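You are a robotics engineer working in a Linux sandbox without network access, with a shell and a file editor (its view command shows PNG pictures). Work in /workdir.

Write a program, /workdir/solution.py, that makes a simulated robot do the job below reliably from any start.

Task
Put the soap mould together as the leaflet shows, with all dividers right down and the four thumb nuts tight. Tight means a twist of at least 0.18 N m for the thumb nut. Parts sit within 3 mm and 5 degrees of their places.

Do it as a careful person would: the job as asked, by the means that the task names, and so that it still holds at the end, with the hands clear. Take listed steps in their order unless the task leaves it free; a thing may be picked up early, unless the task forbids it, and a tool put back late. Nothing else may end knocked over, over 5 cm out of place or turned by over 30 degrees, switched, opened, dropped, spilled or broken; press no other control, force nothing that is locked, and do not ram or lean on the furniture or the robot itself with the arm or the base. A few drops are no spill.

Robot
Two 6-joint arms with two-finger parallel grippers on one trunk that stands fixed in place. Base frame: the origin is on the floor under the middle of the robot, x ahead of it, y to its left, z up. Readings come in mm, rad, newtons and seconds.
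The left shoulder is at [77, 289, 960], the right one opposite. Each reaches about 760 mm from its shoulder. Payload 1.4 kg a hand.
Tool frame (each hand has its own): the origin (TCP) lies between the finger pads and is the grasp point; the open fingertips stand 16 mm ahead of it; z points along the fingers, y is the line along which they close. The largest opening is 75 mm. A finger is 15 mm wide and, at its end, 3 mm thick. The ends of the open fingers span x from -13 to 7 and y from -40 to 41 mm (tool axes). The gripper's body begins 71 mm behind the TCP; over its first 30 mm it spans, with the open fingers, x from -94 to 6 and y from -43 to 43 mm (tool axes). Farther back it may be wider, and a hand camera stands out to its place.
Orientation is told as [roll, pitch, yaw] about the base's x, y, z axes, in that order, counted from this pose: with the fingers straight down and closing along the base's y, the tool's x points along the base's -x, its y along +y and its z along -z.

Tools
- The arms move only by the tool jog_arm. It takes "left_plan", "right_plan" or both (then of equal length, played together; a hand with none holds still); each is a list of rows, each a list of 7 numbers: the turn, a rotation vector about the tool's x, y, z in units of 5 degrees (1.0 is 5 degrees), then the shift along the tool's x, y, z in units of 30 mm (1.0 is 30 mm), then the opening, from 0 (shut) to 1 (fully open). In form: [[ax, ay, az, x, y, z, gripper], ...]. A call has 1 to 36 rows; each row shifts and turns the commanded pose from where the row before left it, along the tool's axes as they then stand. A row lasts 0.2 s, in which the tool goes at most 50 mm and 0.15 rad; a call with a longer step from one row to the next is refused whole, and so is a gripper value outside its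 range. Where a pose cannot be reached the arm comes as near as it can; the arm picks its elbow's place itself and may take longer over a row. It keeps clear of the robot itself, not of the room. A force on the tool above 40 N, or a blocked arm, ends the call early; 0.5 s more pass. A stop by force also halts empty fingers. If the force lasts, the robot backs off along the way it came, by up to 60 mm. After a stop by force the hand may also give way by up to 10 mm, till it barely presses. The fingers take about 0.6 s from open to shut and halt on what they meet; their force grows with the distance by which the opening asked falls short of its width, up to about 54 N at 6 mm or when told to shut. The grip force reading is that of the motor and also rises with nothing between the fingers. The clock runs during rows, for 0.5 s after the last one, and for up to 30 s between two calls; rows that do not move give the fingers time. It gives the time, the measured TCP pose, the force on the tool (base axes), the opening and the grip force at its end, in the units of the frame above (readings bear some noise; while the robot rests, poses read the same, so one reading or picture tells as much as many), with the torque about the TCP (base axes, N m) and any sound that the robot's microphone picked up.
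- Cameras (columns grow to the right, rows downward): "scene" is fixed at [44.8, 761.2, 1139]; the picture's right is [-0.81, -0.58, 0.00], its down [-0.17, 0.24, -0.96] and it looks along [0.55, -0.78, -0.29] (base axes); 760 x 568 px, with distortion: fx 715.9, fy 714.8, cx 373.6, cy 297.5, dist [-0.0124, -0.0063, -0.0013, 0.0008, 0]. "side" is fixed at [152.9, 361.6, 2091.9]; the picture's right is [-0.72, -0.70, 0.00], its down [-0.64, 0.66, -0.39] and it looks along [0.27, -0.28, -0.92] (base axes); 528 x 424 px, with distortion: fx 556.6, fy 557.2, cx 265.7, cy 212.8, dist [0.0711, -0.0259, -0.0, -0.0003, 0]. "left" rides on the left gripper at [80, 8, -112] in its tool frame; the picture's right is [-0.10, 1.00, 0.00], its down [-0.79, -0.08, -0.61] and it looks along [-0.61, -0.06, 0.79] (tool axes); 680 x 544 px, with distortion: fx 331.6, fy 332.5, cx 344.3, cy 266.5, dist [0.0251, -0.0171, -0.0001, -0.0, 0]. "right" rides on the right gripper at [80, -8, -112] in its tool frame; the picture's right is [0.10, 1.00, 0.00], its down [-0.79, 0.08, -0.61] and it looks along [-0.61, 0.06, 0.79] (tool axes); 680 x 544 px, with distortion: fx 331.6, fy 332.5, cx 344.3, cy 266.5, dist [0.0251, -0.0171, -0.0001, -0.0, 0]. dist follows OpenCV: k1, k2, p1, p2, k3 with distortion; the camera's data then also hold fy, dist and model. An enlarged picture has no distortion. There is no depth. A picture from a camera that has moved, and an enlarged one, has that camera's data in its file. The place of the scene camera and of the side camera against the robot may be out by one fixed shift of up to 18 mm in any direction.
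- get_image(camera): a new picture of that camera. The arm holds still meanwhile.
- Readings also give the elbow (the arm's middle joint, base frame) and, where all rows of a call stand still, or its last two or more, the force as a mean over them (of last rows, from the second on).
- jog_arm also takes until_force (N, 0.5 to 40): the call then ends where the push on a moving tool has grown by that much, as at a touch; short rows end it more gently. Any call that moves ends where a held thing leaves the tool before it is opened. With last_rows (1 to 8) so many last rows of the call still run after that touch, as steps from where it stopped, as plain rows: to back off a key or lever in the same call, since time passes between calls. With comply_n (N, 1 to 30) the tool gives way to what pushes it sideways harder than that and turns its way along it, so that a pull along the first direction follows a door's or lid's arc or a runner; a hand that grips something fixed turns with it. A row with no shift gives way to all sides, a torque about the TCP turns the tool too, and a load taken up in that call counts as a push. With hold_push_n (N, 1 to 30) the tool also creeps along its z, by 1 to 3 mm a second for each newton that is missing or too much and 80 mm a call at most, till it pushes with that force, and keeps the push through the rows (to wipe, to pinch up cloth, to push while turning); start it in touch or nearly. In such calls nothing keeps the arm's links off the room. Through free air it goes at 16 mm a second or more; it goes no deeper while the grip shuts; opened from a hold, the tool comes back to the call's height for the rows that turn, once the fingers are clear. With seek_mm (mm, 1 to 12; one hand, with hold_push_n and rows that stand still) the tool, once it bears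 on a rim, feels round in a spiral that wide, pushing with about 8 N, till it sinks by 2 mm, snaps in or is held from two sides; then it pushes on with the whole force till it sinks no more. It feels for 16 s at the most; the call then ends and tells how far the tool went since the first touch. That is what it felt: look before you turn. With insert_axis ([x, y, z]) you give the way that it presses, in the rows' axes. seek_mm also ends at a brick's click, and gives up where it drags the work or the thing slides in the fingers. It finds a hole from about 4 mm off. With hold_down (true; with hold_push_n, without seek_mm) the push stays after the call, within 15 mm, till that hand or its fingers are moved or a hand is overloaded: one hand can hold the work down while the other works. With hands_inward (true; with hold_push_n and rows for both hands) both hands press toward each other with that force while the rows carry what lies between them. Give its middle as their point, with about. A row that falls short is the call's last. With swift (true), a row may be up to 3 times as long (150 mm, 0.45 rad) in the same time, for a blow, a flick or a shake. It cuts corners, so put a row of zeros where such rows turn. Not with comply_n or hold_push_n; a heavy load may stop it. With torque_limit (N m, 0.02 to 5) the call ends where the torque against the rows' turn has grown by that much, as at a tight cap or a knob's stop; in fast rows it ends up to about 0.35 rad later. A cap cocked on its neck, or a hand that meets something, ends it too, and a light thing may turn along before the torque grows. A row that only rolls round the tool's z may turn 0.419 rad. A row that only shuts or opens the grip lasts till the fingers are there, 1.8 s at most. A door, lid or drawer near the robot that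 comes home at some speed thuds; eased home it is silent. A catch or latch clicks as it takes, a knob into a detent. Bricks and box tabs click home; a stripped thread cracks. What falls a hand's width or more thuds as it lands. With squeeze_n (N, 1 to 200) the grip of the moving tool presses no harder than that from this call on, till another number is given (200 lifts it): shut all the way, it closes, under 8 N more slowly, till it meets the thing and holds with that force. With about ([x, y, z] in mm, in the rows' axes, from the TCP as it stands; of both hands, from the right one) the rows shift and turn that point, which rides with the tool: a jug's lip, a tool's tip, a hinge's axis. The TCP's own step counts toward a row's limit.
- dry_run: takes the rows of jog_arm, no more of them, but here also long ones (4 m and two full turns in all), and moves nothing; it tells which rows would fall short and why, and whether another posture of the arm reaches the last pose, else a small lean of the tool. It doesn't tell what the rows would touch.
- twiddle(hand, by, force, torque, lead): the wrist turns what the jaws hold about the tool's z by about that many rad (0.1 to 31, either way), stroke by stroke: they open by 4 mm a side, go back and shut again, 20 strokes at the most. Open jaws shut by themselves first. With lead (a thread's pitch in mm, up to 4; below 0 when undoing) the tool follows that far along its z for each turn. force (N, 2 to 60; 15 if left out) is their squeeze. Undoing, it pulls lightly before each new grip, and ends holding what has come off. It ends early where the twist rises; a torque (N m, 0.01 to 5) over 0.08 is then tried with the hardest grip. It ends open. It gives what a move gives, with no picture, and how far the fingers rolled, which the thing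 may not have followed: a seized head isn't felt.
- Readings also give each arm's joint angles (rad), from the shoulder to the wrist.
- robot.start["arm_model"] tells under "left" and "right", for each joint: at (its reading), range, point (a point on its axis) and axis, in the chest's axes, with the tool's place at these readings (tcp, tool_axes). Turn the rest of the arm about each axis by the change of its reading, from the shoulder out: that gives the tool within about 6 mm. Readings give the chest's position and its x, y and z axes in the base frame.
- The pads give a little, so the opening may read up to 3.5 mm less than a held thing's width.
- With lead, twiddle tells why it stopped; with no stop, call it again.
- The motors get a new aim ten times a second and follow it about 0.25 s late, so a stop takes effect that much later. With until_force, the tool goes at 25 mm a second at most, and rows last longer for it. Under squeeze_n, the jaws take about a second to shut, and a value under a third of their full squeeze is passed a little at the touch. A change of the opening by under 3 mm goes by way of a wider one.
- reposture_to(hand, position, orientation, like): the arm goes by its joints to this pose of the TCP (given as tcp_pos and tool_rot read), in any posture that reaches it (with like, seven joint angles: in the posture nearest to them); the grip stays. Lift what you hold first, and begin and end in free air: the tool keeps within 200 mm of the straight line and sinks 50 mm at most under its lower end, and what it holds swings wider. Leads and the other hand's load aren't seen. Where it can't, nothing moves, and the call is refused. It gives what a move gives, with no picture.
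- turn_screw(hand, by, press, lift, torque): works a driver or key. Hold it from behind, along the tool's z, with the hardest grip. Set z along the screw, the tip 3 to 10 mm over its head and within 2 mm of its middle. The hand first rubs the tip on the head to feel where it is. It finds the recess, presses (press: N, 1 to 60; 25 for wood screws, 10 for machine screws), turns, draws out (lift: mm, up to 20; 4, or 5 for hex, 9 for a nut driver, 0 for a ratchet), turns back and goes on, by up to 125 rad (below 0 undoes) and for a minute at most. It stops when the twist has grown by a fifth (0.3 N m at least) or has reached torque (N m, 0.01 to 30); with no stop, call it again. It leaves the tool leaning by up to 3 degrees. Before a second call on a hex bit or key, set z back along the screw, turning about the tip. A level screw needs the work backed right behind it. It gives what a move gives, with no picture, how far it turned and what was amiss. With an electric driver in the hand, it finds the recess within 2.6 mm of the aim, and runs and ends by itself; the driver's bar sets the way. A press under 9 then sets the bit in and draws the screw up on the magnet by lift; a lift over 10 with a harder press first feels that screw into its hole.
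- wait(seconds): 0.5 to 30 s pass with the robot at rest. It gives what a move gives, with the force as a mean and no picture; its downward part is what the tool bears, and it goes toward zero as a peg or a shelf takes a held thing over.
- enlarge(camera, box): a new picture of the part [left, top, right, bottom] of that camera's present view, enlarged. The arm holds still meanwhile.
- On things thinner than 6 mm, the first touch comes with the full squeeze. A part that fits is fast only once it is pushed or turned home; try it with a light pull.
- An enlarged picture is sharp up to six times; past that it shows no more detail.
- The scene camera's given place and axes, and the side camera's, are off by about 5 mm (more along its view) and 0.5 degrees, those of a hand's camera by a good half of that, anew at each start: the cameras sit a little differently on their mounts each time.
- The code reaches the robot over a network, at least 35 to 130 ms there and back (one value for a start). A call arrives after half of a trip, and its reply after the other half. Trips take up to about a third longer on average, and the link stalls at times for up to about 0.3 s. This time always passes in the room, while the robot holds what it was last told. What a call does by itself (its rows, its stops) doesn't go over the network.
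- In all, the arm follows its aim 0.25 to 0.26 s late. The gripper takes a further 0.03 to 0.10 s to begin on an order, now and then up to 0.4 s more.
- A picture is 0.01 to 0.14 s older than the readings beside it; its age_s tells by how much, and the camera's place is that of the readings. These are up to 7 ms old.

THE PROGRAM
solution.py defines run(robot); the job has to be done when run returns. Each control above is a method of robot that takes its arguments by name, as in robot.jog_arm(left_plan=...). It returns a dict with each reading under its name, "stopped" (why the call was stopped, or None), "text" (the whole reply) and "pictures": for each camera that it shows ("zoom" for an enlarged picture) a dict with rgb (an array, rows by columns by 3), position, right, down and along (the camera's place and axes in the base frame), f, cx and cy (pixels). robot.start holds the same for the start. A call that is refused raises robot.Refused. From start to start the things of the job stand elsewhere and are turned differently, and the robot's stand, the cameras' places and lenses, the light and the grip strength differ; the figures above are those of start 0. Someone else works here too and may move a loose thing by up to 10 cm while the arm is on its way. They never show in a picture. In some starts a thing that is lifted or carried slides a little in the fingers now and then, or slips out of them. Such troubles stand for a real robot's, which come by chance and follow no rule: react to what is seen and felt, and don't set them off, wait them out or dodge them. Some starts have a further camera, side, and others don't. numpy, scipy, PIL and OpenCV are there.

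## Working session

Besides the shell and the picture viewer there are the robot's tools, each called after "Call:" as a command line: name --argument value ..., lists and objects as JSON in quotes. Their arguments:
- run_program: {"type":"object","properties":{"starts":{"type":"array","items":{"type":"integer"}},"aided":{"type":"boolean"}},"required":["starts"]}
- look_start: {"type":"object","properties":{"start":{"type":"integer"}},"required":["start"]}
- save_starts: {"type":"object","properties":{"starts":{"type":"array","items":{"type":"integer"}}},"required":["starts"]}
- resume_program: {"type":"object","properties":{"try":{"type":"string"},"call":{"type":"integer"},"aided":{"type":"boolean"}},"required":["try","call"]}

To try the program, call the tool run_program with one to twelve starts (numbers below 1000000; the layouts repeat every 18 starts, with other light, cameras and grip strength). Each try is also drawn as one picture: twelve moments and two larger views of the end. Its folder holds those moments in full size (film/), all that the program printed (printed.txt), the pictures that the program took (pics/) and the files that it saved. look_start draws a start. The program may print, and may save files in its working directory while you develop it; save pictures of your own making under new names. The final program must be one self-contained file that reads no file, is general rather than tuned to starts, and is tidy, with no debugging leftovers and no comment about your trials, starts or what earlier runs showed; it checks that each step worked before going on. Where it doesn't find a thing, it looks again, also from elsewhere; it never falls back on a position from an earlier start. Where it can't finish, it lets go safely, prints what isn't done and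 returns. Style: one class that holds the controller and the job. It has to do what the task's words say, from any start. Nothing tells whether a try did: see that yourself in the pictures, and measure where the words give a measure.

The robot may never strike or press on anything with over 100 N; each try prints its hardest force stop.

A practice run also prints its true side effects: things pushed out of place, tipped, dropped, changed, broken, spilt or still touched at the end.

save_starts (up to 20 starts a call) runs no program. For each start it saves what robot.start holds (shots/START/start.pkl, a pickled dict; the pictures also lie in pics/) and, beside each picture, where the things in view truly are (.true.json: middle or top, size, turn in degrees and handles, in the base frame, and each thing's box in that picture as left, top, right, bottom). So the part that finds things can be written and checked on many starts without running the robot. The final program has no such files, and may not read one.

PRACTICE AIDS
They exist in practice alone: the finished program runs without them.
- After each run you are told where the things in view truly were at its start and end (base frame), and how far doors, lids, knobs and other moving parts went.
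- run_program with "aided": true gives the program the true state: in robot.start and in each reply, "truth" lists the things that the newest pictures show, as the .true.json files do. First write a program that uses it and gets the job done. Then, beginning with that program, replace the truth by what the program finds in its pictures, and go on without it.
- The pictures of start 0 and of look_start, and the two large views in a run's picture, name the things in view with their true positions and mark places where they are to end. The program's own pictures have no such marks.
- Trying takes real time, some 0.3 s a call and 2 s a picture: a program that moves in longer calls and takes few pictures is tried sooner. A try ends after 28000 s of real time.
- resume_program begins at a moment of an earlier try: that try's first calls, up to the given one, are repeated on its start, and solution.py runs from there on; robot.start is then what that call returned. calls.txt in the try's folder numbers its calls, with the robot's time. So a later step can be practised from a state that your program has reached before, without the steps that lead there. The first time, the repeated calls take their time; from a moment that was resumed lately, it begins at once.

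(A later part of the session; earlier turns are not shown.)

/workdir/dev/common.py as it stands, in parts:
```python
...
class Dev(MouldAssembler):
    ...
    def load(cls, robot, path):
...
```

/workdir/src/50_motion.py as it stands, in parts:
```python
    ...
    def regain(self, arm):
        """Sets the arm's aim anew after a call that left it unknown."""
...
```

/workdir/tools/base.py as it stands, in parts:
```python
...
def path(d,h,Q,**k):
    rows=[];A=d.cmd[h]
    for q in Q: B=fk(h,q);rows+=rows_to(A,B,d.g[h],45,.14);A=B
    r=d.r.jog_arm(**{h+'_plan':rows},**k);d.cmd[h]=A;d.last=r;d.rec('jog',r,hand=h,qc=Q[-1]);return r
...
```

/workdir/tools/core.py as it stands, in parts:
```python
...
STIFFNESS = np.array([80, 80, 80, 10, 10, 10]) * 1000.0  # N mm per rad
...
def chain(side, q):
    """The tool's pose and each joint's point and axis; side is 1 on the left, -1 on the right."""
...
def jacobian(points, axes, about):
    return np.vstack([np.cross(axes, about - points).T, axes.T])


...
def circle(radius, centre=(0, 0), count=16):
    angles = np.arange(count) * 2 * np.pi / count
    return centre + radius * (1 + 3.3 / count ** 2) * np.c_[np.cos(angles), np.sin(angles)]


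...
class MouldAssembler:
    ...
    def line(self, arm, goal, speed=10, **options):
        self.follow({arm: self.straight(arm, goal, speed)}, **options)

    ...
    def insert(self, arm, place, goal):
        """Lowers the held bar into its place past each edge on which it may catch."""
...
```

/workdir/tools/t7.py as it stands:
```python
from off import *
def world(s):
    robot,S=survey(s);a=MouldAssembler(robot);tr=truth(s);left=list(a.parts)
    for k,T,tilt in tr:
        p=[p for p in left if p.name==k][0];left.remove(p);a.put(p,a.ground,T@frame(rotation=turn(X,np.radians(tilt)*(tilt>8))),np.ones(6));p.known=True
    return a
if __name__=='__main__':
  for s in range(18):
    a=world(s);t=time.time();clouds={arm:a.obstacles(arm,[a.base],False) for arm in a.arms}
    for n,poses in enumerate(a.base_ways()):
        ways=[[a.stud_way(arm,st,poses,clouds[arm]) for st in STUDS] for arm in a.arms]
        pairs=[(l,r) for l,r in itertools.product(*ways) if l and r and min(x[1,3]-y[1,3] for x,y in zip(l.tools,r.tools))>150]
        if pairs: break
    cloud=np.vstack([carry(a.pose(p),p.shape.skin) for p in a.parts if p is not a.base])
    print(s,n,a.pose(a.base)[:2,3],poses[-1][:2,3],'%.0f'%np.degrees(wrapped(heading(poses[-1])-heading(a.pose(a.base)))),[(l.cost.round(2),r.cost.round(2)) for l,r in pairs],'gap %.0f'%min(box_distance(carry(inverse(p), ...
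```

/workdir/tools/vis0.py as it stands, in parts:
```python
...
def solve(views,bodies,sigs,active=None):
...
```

Call:
resume_program --try "015_start1" --call 244

```text
start 1: the program ran to its end; ended at 665 s after 67 calls; force stops 0; side effects: none; picture: runs/017_start1/film.png
truly, at the start (base frame, mm): mould base middle [477.0, 75.0, 779.0], turned -90.0 degrees; mould end middle [694.0, -196.0, 764.0], turned 160.0 degrees; mould side middle [680.0, 426.0, 764.0], turned 59.0 degrees; short divider middle [406.0, 318.0, 774.0], turned -90.0 degrees; mould end middle [419.0, -387.0, 764.0], turned 67.0 degrees; mould side middle [546.0, 373.0, 766.0], turned -90.0 degrees; short divider middle [406.0, -162.0, 774.0], turned -90.0 degrees; long divider middle [486.0, 373.0, 774.0], turned -90.0 degrees; thumb nut middle [495.0, -112.0, 755.0], turned -46.0 degrees; thumb nut middle [476.0, -187.0, 755.0], turned -90.0 degrees; thumb nut middle [476.0, -247.0, 755.0], turned -90.0 degrees; thumb nut middle [622.0, -313.0, 755.0], turned -131.0 degrees; mould kit board middle [506.0, 78.0, 752.0], turned -90.0 degrees
truly, at the end (base frame, mm): mould base middle [436.0, 59.0, 779.0], turned -90.0 degrees; mould end middle [436.0, 181.0, 782.0], turned 0.0 degrees; mould side middle [376.0, 60.0, 782.0], turned 90.0 degrees; short divider middle [436.0, 98.0, 790.0], turned 180.0 degrees; mould end middle [437.0, -63.0, 782.0], turned 180.0 degrees; mould side middle [497.0, 60.0, 782.0], turned -90.0 degrees; short divider middle [437.0, 23.0, 790.0], turned 180.0 degrees; long divider middle [436.0, 60.0, 790.0], turned -90.0 degrees; thumb nut middle [495.0, -112.0, 755.0], turned -46.0 degrees; thumb nut middle [354.0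, -62.0, 811.0], turned -75.0 degrees; thumb nut middle [476.0, -247.0, 755.0], turned -90.0 degrees; thumb nut middle [622.0, -313.0, 755.0], turned -130.0 degrees; mould kit board middle [506.0, 78.0, 752.0], turned -90.0 degrees; soap mould leaflet middle [767.0, 80.0, 873.0], turned -88.0 degrees
```

```bash
cd /workdir; grep -v "  go" runs/017_start1/log.txt | cut -c1-200
```

```text
247 487.9 look right ba 0.71/45
249 492.1 gripped 24.8 [-0.31  1.03 -0.58 -0.   -0.   -0.  ]
252 497.7 look right ba 0.79/97 nu 0.89/18
252 38 nut [-2.67 -1.15 38.14] [0.01 0.01] base [427.9  48.8] 1.553
253 500.4 to 21 pos [-1.92  0.15 20.47] ang 0.000 w 24.8 55.8 aim-q [  7.  18.   8.  -6. -15.  12.] tq 0.0
254 500.4 look right ba 0.76/97 nu 0.88/18
254 22 nut [-2.04  0.08 19.93] [0.01 0.  ] base [427.5  48.6] 1.553
255 503.4 to 3 pos [-0.38  0.3   5.64] ang 0.001 w 24.8 56.3 aim-q [ -6.  25.  12. -15. -15.   1.] tq 0.0
256 503.4 look right ba 0.73/97 nu 0.88/18
256 down nut [-0.16  0.41  5.53] [0. 0.] base [427.5  48.6] 1.552
range 1.0302914874995628 -2.7697085125004373 -0.8699995539530477
257 506.7 turned pos [-1.25 -0.11  4.4 ] ang -2.766 w 25.3 9.4 aim-q [ -4.  25. -13.  32.   3.  24.] tq 0.13 twist 0.125
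258 511.3 back pos [ 1.5  -0.05  5.49] ang 1.033 w 37.4 0.1 aim-q [  0.  19. -19.  15.   7. -20.] tq -0.09 twist -0.045
259 516.7 turned pos [0.74 0.05 5.1 ] ang -2.766 w 25.5 6.8 aim-q [  8.  19. -22.  15.  -9.  23.] tq 0.09 twist 0.082
260 521.3 back pos [2.74 0.21 5.06] ang 1.038 w 36.4 0.1 aim-q [  4.  19. -21.  18.  12. -15.] tq -0.07 twist -0.020
261 521.3 look right ba 0.91/89
261 free nut [-0.01  0.    5.  ] [-0.  0.] base [427.   49.4] 1.554
262 526.9 turned pos [ 0.02 -0.12  4.02] ang -2.766 w 25.3 10.2 aim-q [  7.  21. -26.  21. -10.  21.] tq 0.1 twist 0.092
263 531.5 back pos [2.08 0.6  4.49] ang 1.035 w 37.4 0.2 aim-q [  4.  18. -21.  17.  11. -18.] tq -0.09 twist -0.045
264 536.9 turned pos [-0.45 -0.4   3.69] ang -2.765 w 25.5 6.2 aim-q [  8.  18. -23.  16. -12.  25.] tq 0.13 twist 0.109
265 541.7 back pos [2.37 0.31 3.39] ang 1.039 w 37.5 0.1 aim-q [  4.  16. -19.  17.  12. -13.] tq -0.1 twist 0.056
266 541.7 look right ba 0.92/90
266 free nut [-0.02 -0.    3.92] [-0.  0.] base [426.4  49.4] 1.555
267 547.4 turned pos [-0.09 -0.84  2.52] ang -2.761 w 25.5 5.9 aim-q [  9.  14. -21.  19.  -9.  30.] tq 0.1 twist 0.159
268 551.8 back pos [2.33 0.55 2.22] ang 1.040 w 36.4 0.0 aim-q [  4.  17. -23.  19.  11. -13.] tq -0.1 twist -0.012
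269 557.2 turned pos [-0.04 -0.86  1.56] ang -2.764 w 25.2 9.2 aim-q [ 11.  16. -23.  23.  -9.  28.] tq 0.12 twist 0.154
270 561.8 back pos [2.25 0.19 1.84] ang 1.041 w 37.2 0.1 aim-q [  4.  16. -22.  18.  13. -10.] tq -0.09 twist 0.046
271 561.8 look right ba 0.92/90
271 free nut [-0.01 -0.    2.69] [-0.  0.] base [426.4  49.7] 1.556
272 567.5 turned pos [-0.51 -0.58  0.87] ang -2.763 w 25.2 5.6 aim-q [ 10.  13. -19.  16.  -9.  29.] tq 0.11 twist 0.139
273 572.1 back pos [ 3.57 -1.23  1.18] ang 1.041 w 37.2 0.0 aim-q [  5.   9. -10.  13.  12. -11.] tq -0.07 twist 0.289
274 577.5 turned pos [-0.14 -1.06  0.22] ang -2.765 w 25.1 5.2 aim-q [ 11.  13. -18.  15.  -8.  28.] tq 0.1 twist 0.133
275 582.1 back pos [ 2.84 -0.49  0.47] ang 1.042 w 37.0 0.0 aim-q [  4.  12. -15.  17.  11. -10.] tq -0.11 twist 0.189
276 582.1 look right ba 0.93/91
276 free nut [-0.01 -0.    1.41] [-0. -0.] base [426.6  49.8] 1.555
277 588.0 turned pos [-0.04 -1.16  0.21] ang -2.764 w 24.6 9.4 aim-q [ 11.  12. -13.  11.  -6.  30.] tq 0.13 twist 0.129
278 592.5 back pos [ 3.15 -0.46 -0.27] ang 1.039 w 36.6 0.0 aim-q [  5.  10. -15.  17.  14. -12.] tq -0.08 twist 0.196
279 592.5 look right ba 0.91/91
279 free nut [-0.01 -0.    0.88] [-0.  0.] base [426.5  49.9] 1.556
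280 598.8 turned pos [-0.13 -1.14 -0.99] ang -2.762 w 24.6 5.7 aim-q [ 12.  13. -19.  18.  -6.  31.] tq 0.13 twist 0.174
281 603.4 back pos [ 2.79 -0.82 -1.99] ang 1.044 w 36.6 0.0 aim-q [  7.   6. -12.  16.  14.  -5.] tq -0.12 twist 0.357
282 603.4 look right ba 0.92/90 si 0.72/99
282 free nut [-0.01 -0.    0.19] [-0. -0.] base [426.8  49.6] 1.555
283 609.3 turned pos [ 2.4   0.23 -2.55] ang -2.755 w 24.8 5.2 aim-q [  7.  13. -19.  22.   1.  35.] tq 0.21 twist 0.210
284 613.9 back pos [ 4.03 -2.2  -1.49] ang 1.044 w 36.8 0.0 aim-q [  7.   8. -11.  21.  14.  -5.] tq -0.06 twist 0.330
285 613.9 look right ba 0.91/90 si 0.72/98
285 free nut [-0.01 -0.   -0.02] [-0. -0.] base [427.   49.7] 1.555
286 620.0 turned pos [-1.1  -1.61 -2.87] ang -2.764 w 24.9 5.0 aim-q [ 11.   7. -15.  13. -12.  29.] tq 0.14 twist 0.119
287 624.6 back pos [ 3.29 -0.76 -1.78] ang 1.038 w 36.8 0.0 aim-q [  6.   9. -11.  15.  16. -12.] tq -0.07 twist 0.272
288 624.6 look right ba 0.94/88 si 0.70/99
288 free nut [-0.01 -0.   -0.07] [-0.  0.] base [427.3  49.7] 1.554
288 saved home
289 627.9 slip 5 pos [-0.48 -2.51 -0.81] ang 0.897 w 24.9 5.8 aim-q [ -5. -38.  22. -14. -17.  35.] tq 0.21 cmd 0.880 twist 0.577
290 629.9 slip 5 pos [ 0.04 -1.49 -0.88] ang 0.745 w 25.3 8.6 aim-q [  5. -40.  22. -16. -14.  34.] tq 0.24 cmd 0.730 twist 0.586
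291 631.9 slip 5 pos [ 0.19 -0.96 -1.31] ang 0.593 w 25.6 6.3 aim-q [ 10. -39.  19. -12.  10.  30.] tq 0.13 cmd 0.580 twist 0.464
292 633.9 slip 5 pos [ 1.69 -0.43 -1.25] ang 0.437 w 25.3 3.8 aim-q [  9. -40.  21. -12.  16.  22.] tq 0.11 cmd 0.430 twist 0.420
294 638.4 slip 12 pos [ 0.69 -0.53 -0.98] ang 0.298 w 24.4 10.0 aim-q [  4. -36.  18. -13.  13.  33.] tq 0.25 cmd 0.280 twist 0.428
295 640.3 slip 12 pos [-0.14 -0.47 -1.28] ang 0.159 w 25.1 13.4 aim-q [  8. -38.  18. -17.  15.  45.] tq 0.33 cmd 0.130 twist 0.582
296 642.3 slip 12 pos [ 0.56 -0.52 -1.37] ang 0.006 w 25.2 14.4 aim-q [ 10. -42.  23. -20.  18.  41.] tq 0.26 cmd -0.020 twist 0.646
297 644.3 slip 12 pos [ 1.45 -0.71 -1.38] ang -0.148 w 25.1 13.3 aim-q [ 10. -40.  20. -13.  22.  36.] tq 0.2 cmd -0.170 twist 0.512
299 648.1 slip 18 pos [ 2.73 -0.98 -1.38] ang -0.296 w 24.3 14.5 aim-q [  8. -38.  18.  -7.  28.  38.] tq 0.18 cmd -0.320 twist 0.461
300 650.1 slip 18 pos [ 3.74 -1.83 -1.3 ] ang -0.426 w 24.4 15.1 aim-q [  8. -43.  25. -11.  30.  55.] tq 0.35 cmd -0.470 twist 0.718
301 652.1 slip 18 pos [ 3.36 -2.33 -1.29] ang -0.581 w 25.1 18.3 aim-q [  9. -41.  21.  -5.  27.  51.] tq 0.33 cmd -0.620 twist 0.575
302 654.1 slip 18 pos [ 3.39 -2.96 -1.4 ] ang -0.741 w 25.1 17.9 aim-q [ 10. -38.  16.   5.  25.  42.] tq 0.23 cmd -0.770 twist 0.396
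305 657.5 hard pos [ 3.35 -2.98 -1.39] ang -0.748 w 24.8 56.0 aim-q [  6. -37.  16.  23.  19.  22.] tq 0.14 cmd -0.757 twist 0.169
306 658.9 hard pos [ 3.33 -3.03 -1.32] ang -0.750 w 24.8 56.0 aim-q [  9. -38.  16.  23.  24.  32.] tq 0.2 cmd -0.769 twist 0.298
307 660.2 hard pos [ 3.46 -3.02 -1.24] ang -0.751 w 24.8 56.5 aim-q [ 10. -38.  16.  23.  26.  43.] tq 0.25 cmd -0.781 twist 0.410
308 661.6 hard pos [ 3.56 -2.88 -1.28] ang -0.758 w 24.8 56.1 aim-q [  9. -38.  16.  23.  26.  47.] tq 0.34 cmd -0.793 twist 0.444
311 664.6 look right ba 0.75/96
311 end nut [-0.03  0.02 -0.15] [-0.  0.] base [427.4  49.3] 1.552
311 saved end
```

```bash
cd /workdir && cat > tools/t10.py <<'EOF'
import pickle,re,sys
sys.path.insert(0,'/workdir/tools')
from core import *
np.set_printoptions(suppress=True,precision=2,linewidth=200)
F=pickle.load(open('/workdir/runs/017_start1/follows.pkl','rb'))
tq={}
for l in open('/workdir/runs/017_start1/log.txt'):
    m=re.match(r'(\d+) \S+ (\w+).* tq (\S+)',l)
    if m: tq[int(m[1])]=(m[2],float(m[3]))
A=[];b=[]
for f in F:
    if f['n'] in tq:
        pose,pts,ax=chain(-1,f['q']);J=jacobian(pts,ax,pose[:3,3])
        r=np.linalg.solve(J,[0,0,0,0,0,-1]);t=STIFFNESS*(f['aim']-f['q'])/1000
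        print(f['n'],tq[f['n']],'rates',r,'terms',r*t,'sum %.2f'%(r@t))
        A.append([r[1:3]@t[1:3],r[3:5]@t[3:5],r[5]*t[5],1]);b.append(tq[f['n']][1])
x=np.linalg.lstsq(A,b,rcond=None)[0];print(x,np.std(np.array(A)@x-b))
EOF
python3 tools/t10.py | tail -32
```

```text
268 ('back', -0.1) rates [ 0.03 -0.11  0.17 -0.38 -0.03  1.07] terms [ 0.01 -0.15 -0.31 -0.07 -0.   -0.14] sum -0.67
269 ('turned', 0.12) rates [ 0.03  0.01 -0.01  0.19 -0.03  1.04] terms [0.02 0.01 0.02 0.04 0.   0.29] sum 0.39
270 ('back', -0.09) rates [ 0.03 -0.11  0.17 -0.38 -0.03  1.08] terms [ 0.01 -0.15 -0.3  -0.07 -0.   -0.11] sum -0.62
272 ('turned', 0.11) rates [ 0.02  0.01 -0.01  0.19 -0.03  1.04] terms [0.02 0.01 0.02 0.03 0.   0.3 ] sum 0.39
273 ('back', -0.07) rates [ 0.03 -0.11  0.17 -0.38 -0.03  1.07] terms [ 0.01 -0.08 -0.15 -0.05 -0.   -0.12] sum -0.38
274 ('turned', 0.1) rates [ 0.02  0.01 -0.01  0.19 -0.03  1.04] terms [0.02 0.01 0.02 0.03 0.   0.29] sum 0.37
275 ('back', -0.11) rates [ 0.03 -0.11  0.17 -0.38 -0.03  1.07] terms [ 0.01 -0.11 -0.21 -0.06 -0.   -0.1 ] sum -0.48
277 ('turned', 0.13) rates [ 0.02  0.01 -0.01  0.19 -0.03  1.04] terms [0.02 0.01 0.01 0.02 0.   0.31] sum 0.37
278 ('back', -0.08) rates [ 0.03 -0.11  0.18 -0.38 -0.03  1.07] terms [ 0.01 -0.09 -0.21 -0.06 -0.   -0.12] sum -0.48
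280 ('turned', 0.13) rates [ 0.03  0.01 -0.01  0.19 -0.03  1.04] terms [0.02 0.01 0.02 0.03 0.   0.33] sum 0.41
281 ('back', -0.12) rates [ 0.03 -0.11  0.18 -0.38 -0.03  1.07] terms [ 0.01 -0.06 -0.17 -0.06 -0.   -0.05] sum -0.33
283 ('turned', 0.21) rates [ 0.03  0.   -0.    0.18 -0.03  1.04] terms [ 0.01  0.    0.    0.04 -0.    0.37] sum 0.43
284 ('back', -0.06) rates [ 0.03 -0.11  0.18 -0.38 -0.02  1.08] terms [ 0.02 -0.07 -0.16 -0.08 -0.   -0.06] sum -0.35
286 ('turned', 0.14) rates [ 0.02  0.01 -0.02  0.2  -0.04  1.04] terms [0.02 0.01 0.02 0.02 0.   0.3 ] sum 0.38
287 ('back', -0.07) rates [ 0.03 -0.11  0.18 -0.38 -0.03  1.07] terms [ 0.01 -0.08 -0.16 -0.06 -0.   -0.13] sum -0.41
289 ('slip', 0.21) rates [ 0.02 -0.12  0.19 -0.4   0.    1.08] terms [-0.01  0.36  0.32  0.06 -0.    0.37] sum 1.10
290 ('slip', 0.24) rates [ 0.02 -0.12  0.19 -0.41  0.04  1.08] terms [ 0.01  0.38  0.34  0.06 -0.01  0.36] sum 1.15
291 ('slip', 0.13) rates [ 0.03 -0.11  0.19 -0.41  0.08  1.08] terms [0.02 0.35 0.28 0.05 0.01 0.32] sum 1.03
292 ('slip', 0.11) rates [ 0.03 -0.11  0.19 -0.41  0.13  1.07] terms [0.02 0.36 0.32 0.05 0.02 0.23] sum 0.99
294 ('slip', 0.25) rates [ 0.03 -0.1   0.18 -0.38  0.16  1.06] terms [0.01 0.3  0.25 0.05 0.02 0.35] sum 0.98
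295 ('slip', 0.33) rates [ 0.03 -0.09  0.16 -0.36  0.2   1.05] terms [0.02 0.28 0.23 0.06 0.03 0.47] sum 1.10
296 ('slip', 0.26) rates [ 0.03 -0.09  0.16 -0.33  0.23  1.03] terms [0.02 0.3  0.29 0.07 0.04 0.42] sum 1.14
297 ('slip', 0.2) rates [ 0.03 -0.08  0.15 -0.3   0.26  1.02] terms [0.02 0.27 0.24 0.04 0.06 0.37] sum 1.00
299 ('slip', 0.18) rates [ 0.03 -0.08  0.14 -0.27  0.29  1.01] terms [0.02 0.24 0.2  0.02 0.08 0.38] sum 0.95
300 ('slip', 0.35) rates [ 0.03 -0.07  0.12 -0.23  0.31  1.  ] terms [0.02 0.24 0.25 0.02 0.09 0.55] sum 1.17
301 ('slip', 0.33) rates [ 0.03 -0.06  0.1  -0.18  0.32  0.99] terms [0.02 0.19 0.17 0.01 0.09 0.5 ] sum 0.99
302 ('slip', 0.23) rates [ 0.04 -0.05  0.09 -0.13  0.34  0.98] terms [ 0.03  0.16  0.11 -0.01  0.08  0.41] sum 0.78
305 ('hard', 0.14) rates [ 0.03 -0.05  0.09 -0.13  0.34  0.98] terms [ 0.02  0.15  0.11 -0.03  0.06  0.22] sum 0.53
306 ('hard', 0.2) rates [ 0.03 -0.05  0.09 -0.13  0.34  0.98] terms [ 0.02  0.16  0.11 -0.03  0.08  0.32] sum 0.66
307 ('hard', 0.25) rates [ 0.04 -0.05  0.09 -0.13  0.34  0.98] terms [ 0.03  0.15  0.11 -0.03  0.09  0.42] sum 0.77
308 ('hard', 0.34) rates [ 0.04 -0.05  0.08 -0.12  0.34  0.98] terms [ 0.02  0.15  0.11 -0.03  0.09  0.46] sum 0.80
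[ 0.03  0.38  0.47 -0.  ] 0.03628944820198319
```

```bash
cd /workdir; sed -n '257,262p' runs/017_start1/calls.txt | cut -c1-400; cat > tools/drift.py <<'EOF'
import pickle,sys
sys.path.insert(0,'/workdir/tools')
from core import *
W,H=1300,150
im=np.full((H*6,W,3),255,np.uint8)
F=sum((pickle.load(open(p+'/follows.pkl','rb')) for p in sys.argv[1:]),[])
N=max(f['n'] for f in F)+1
for j in range(6):
    for v in range(-40,41,10): cv2.line(im,(0,int(H*(j+.5)-v*1.7)),(W,int(H*(j+.5)-v*1.7)),(225,)*3 if v else (120,)*3)
    cv2.putText(im,'j%d'%(j+1),(2,H*j+20),0,.5,(0,0,0))
for f in F:
    last=f['path'][-1]-f['path'][len(f['path'])//2]
    for j in range(6):
        if abs(last[j])>.005:
            x=int((f['n']/N*.48+(.5 if f['side']<0 else .01))*W);y=int(H*(j+.5)-np.clip((f['aim']-f['q'])[j]*1e3,-43,43)*1.7)
            cv2.circle(im,(x,y),2,(0,0,255) if last[j]>0 else (255,0,0),-1)
cv2.line(im,(W//2-5,0),(W//2-5,6*H),(0,0,0))
cv2.imwrite('/workdir/v/drift.png',im)
EOF
python3 tools/drift.py runs/013_start1 runs/015_start1 runs/017_start1
```

```text
257 506.7 s jog_arm
258 511.3 s jog_arm
259 516.7 s jog_arm
260 521.3 s jog_arm
261 521.3 s enlarge
262 526.9 s jog_arm
```

View /workdir/v/drift.png

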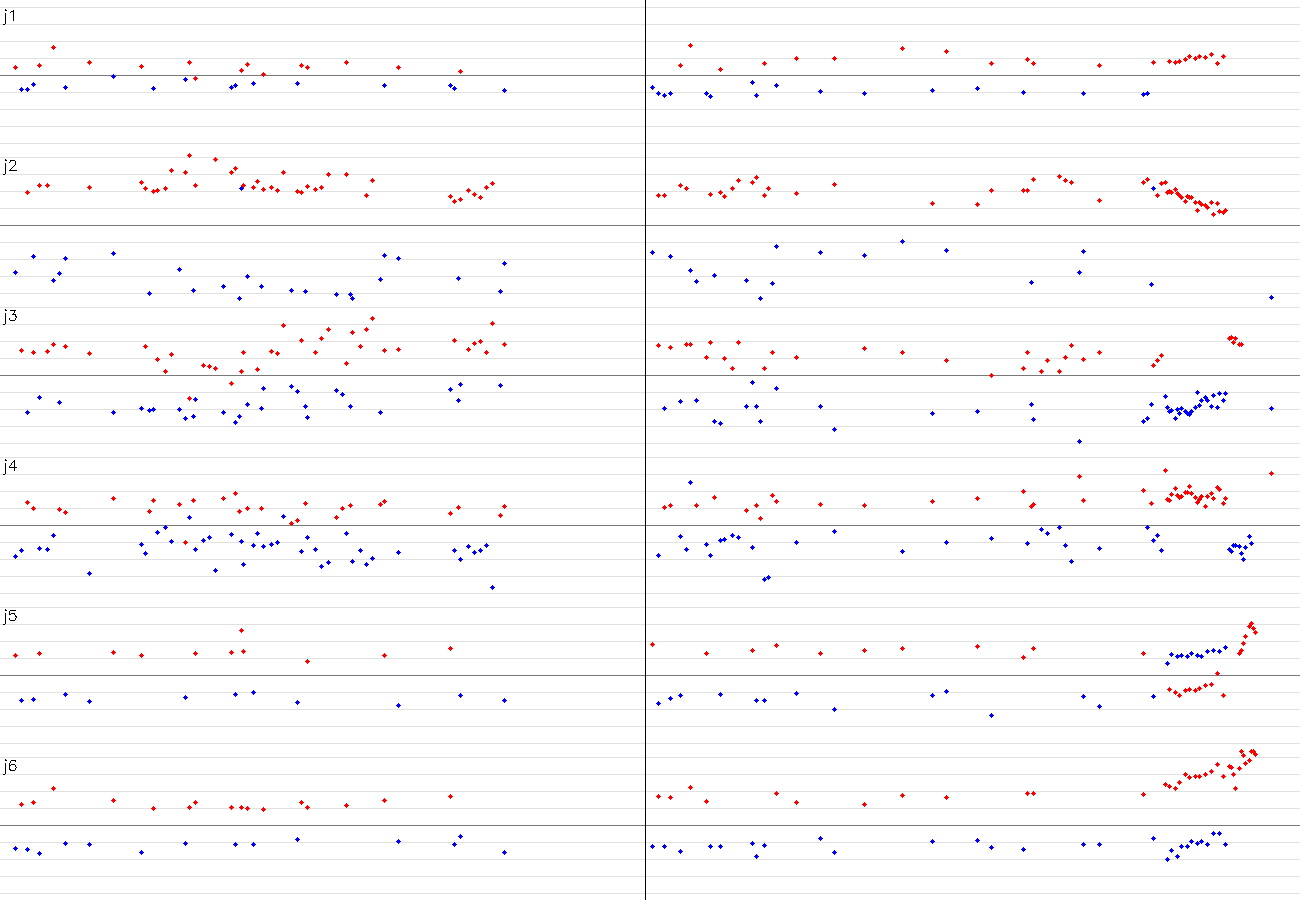

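```bash
cd /workdir && mkdir -p bak && cp -r src bak/src_1715
cat tools/off.py tools/t9.py; cat tools/all2.sh; cat tools/t2.py
```

```text
# offline helpers
import sys;sys.path.insert(0,'/workdir/tools')
from core import *
import pickle,json,glob,time
np.set_printoptions(suppress=True,linewidth=200,precision=2)
KIND={'mould base':'base','mould end':'end','mould side':'side','long divider':'long divider','short divider':'short divider','thumb nut':'nut','mould kit board':'board'}
def truth(s):
    th={}
    for f in glob.glob(f'/workdir/shots/{s%18}/pics/*.true.json'):
        for t in json.load(open(f))['things']: th[(t['name'],tuple(t['centre']))]=t
    out=[]
    for k in sorted(th):
        t=th[k]
        if t['name'] not in KIND: continue
        kind=KIND[t['name']];p=np.array(t['centre']);p[2]={'base':761.5,'board':746}.get(kind,p[2])
        out.append((kind,frame(p,turn(Z,np.radians(t['yaw'])+np.pi*(kind in('end','side')))),t['tilt']))
    return sorted(out,key=lambda t:(t[0]!='board',t[0]!='base'))
def pic(f):
    j=json.load(open(f[:-4]+'.json'));j['rgb']=cv2.imread(f)[:,:,::-1].copy();return j
def survey(s):
    run=sorted(glob.glob(f'/workdir/runs/0[01][09]_start{s}'))[-1]
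    L=pickle.load(open(run+'/log.pkl','rb'));fs=sorted(glob.glob(run+'/pics/*zoom.png'));out=[]
    for e in L:
        if e['kind']=='jog': last=e['r']
        else: out.append((e['cam'],last,pic(fs.pop(0))))
    return Record(start=pickle.load(open(f'/workdir/shots/{s}/start.pkl','rb'))),out
def draw(a,v,sc=1,parts=None,mask=True):
    im=cv2.resize(v.rgb[:,:,::-1],None,fx=sc,fy=sc,interpolation=cv2.INTER_CUBIC if sc>1 else cv2.INTER_AREA);so=a.solids()
    for b in parts or [p for p in a.parts if p.known]:
        s=a.edges_in(v,b,so)
        if s is None: continue
        for p,t,k in zip((s.spots+.5)*sc-.5,s.tangents,s.bold): cv2.line(im,tuple(((p-t)*16).astype(int).tolist()),tuple(((p+t)*16).astype(int).tolist()),(0,255,0) if k else(255,0,255),1,cv2.LINE_AA,4)
    if mask: cv2.drawContours(im,[(c*sc).astype(int) for c in cv2.findContours(v.blocked,cv2.RETR_LIST,cv2.CHAIN_APPROX_SIMPLE)[0]],-1,(0,0,255),1)
    return im
def sheet(ims,cols,out):
    h=max(i.shape[0] for i in ims);w=max(i.shape[1] for i in ims);M=np.zeros((-(-len(ims)//cols)*h,cols*w,3),np.uint8)
    for k,i in enumerate(ims): r,c=divmod(k,cols);M[r*h:r*h+i.shape[0],c*w:c*w+i.shape[1]]=i
    cv2.imwrite(out,M)
from t7 import *
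MouldAssembler.note=lambda *a:None
def desc(take):
    T=take.hold;pad=T@[0,0,8,1]
    return '%s x%.0f z%.0f lean%.0f roll%.0f op%.0f c%.1f'%(take.arm.name[0],pad[0],abs(pad[2]),np.degrees(np.arcsin(T[0,2])),np.degrees(take.roll),take.opening,take.cost)
def ready(s):
    a=world(s);a.put(a.base,a.ground,a.base_ways()[0][-1],np.ones(6));return a
if __name__=='__main__':
  for s in map(int,sys.argv[1:]):
    a=ready(s);print('== layout',s,a.pose(a.base)[:2,3])
    for kind,places in PLACES.items():
        if kind=='nut' and not hasattr(a,'screwing_costs'): continue
        for place in places:
            t=time.time();out=[]
            for leg in range(4):
                parts=[p for p in a.kit if p.name==kind and not p.done];take=a.plan(parts,place)
                if take is None: out.append('NONE');p=parts[0];break
                out.append(desc(take));p=take.part
                if take.direct: break
                st=a.stopover(take,a.spots(p),a.endings(p,place));a.put(p,a.ground,st[1],np.ones(6));out.append('@%s'%st[1][:3,3].round())
            a.put(p,a.base,a.pose(a.base)@place,np.ones(6));p.done=True
            print('  ',kind,(a.pose(a.base)@place)[:2,3].round(),' | '.join(out),'%.1fs'%(time.time()-t),flush=True)
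export OMP_NUM_THREADS=1
python3 tools/t2.py $1 0 1 2 3 4 5 6 7 8 > v/o1.txt 2>&1 & python3 tools/t2.py $1 9 10 11 12 13 14 15 16 17 > v/o2.txt 2>&1; wait; cat v/o1.txt v/o2.txt
from off import *
import io,contextlib
USE=[int(x) for x in sys.argv[1].split(',')]
def compare(a,s):
    out=[];tr=truth(s);G=tr[1][1]@inverse(a.pose(a.base))
    if abs(wrapped(heading(G)))>1.5: G=tr[1][1]@frame(rotation=turn(Z,np.pi))@inverse(a.pose(a.base))
    for _ in range(2):
        A=[];B=[]
        for k,T,tilt in tr:
            c=[carry(G,a.pose(p)[:3,3]) for p in a.parts if p.name==k and p.known]
            if c:
                P=min(c,key=lambda P:np.linalg.norm(P-T[:3,3]))
                if np.linalg.norm(P-T[:3,3])<13: A.append(P);B.append(T[:3,3])
        A=np.array(A);B=np.array(B);u=A-A.mean(0);w=B-B.mean(0);R=turn(Z,np.arctan2(np.cross(u,w)[:,2].sum(),(u*w)[:,:2].sum()));G=frame(B.mean(0)-R@A.mean(0),R)@G
    for k,T,tilt in tr:
        c=[p for p in a.parts if p.name==k and p.known]
        if not c: out.append(k+' MISSING');continue
        P=min((G@a.pose(p) for p in c),key=lambda P:np.linalg.norm(P[:3,3]-T[:3,3]));d=np.linalg.norm(P[:3,3]-T[:3,3])
        tl=np.degrees(np.arccos(min(1,abs(P[2,2]) if k in('end','side') else P[2,2])));flip=k in('end','side') and tilt<45 and P[:3,1]@T[:3,1]<0
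        if d>3 or abs(tl-tilt)>6 or flip: out.append('%s d=%.1f tilt %.0f/%.0f %s'%(k,d,tl,tilt,'FLIP'*int(flip)))
    return out
for s in map(int,sys.argv[2:]):
    robot,S=survey(s);a=MouldAssembler(robot);t0=time.time();V=[];ok={};log=io.StringIO()
    with contextlib.redirect_stdout(log):
        for n in [k+7*h for k in USE for h in(0,1)]:
            h,r,p=S[n];a.read(r);arm=getattr(a,h);v=a.new_view(arm,p)
            if not ok.get(h):
                ok[h]=a.find_base(v)
                if not ok[h]: print('!! no base',n);continue
            else:
                a.note_tint(v);f=a.fit([v],[p for p in a.parts if p.known]);print('!!'*(a.agreement(f,a.base)[0]<.7),n,'%.2f/%d'%a.agreement(f,a.base),'%.2f/%d'%a.agreement(f,a.board))
            V.append(a.keep(v))
            if len(V)>=4 and not a.board.known:
                a.find_board(V)
                for v in V: a.note_tint(v)
                if not a.board.known: print('!! no board')
        t1=time.time()
        for p in sorted(a.kit,key=lambda p:['short divider','long divider','side','end','nut'].index(p.name)): a.find_part(p,V)
    print(s,'%.1f %.1f'%(t1-t0,time.time()-t1),' '.join('%.2f'%getattr(p,'merit',0) for p in a.kit),compare(a,s),[l for l in log.getvalue().split('\n') if '!!' in l or l.startswith('base') and ',' in l])
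    if len(sys.argv)==3: print(log.getvalue());sheet([draw(a,v,.75) for v in V[:6]],3,'v/a.png')
```

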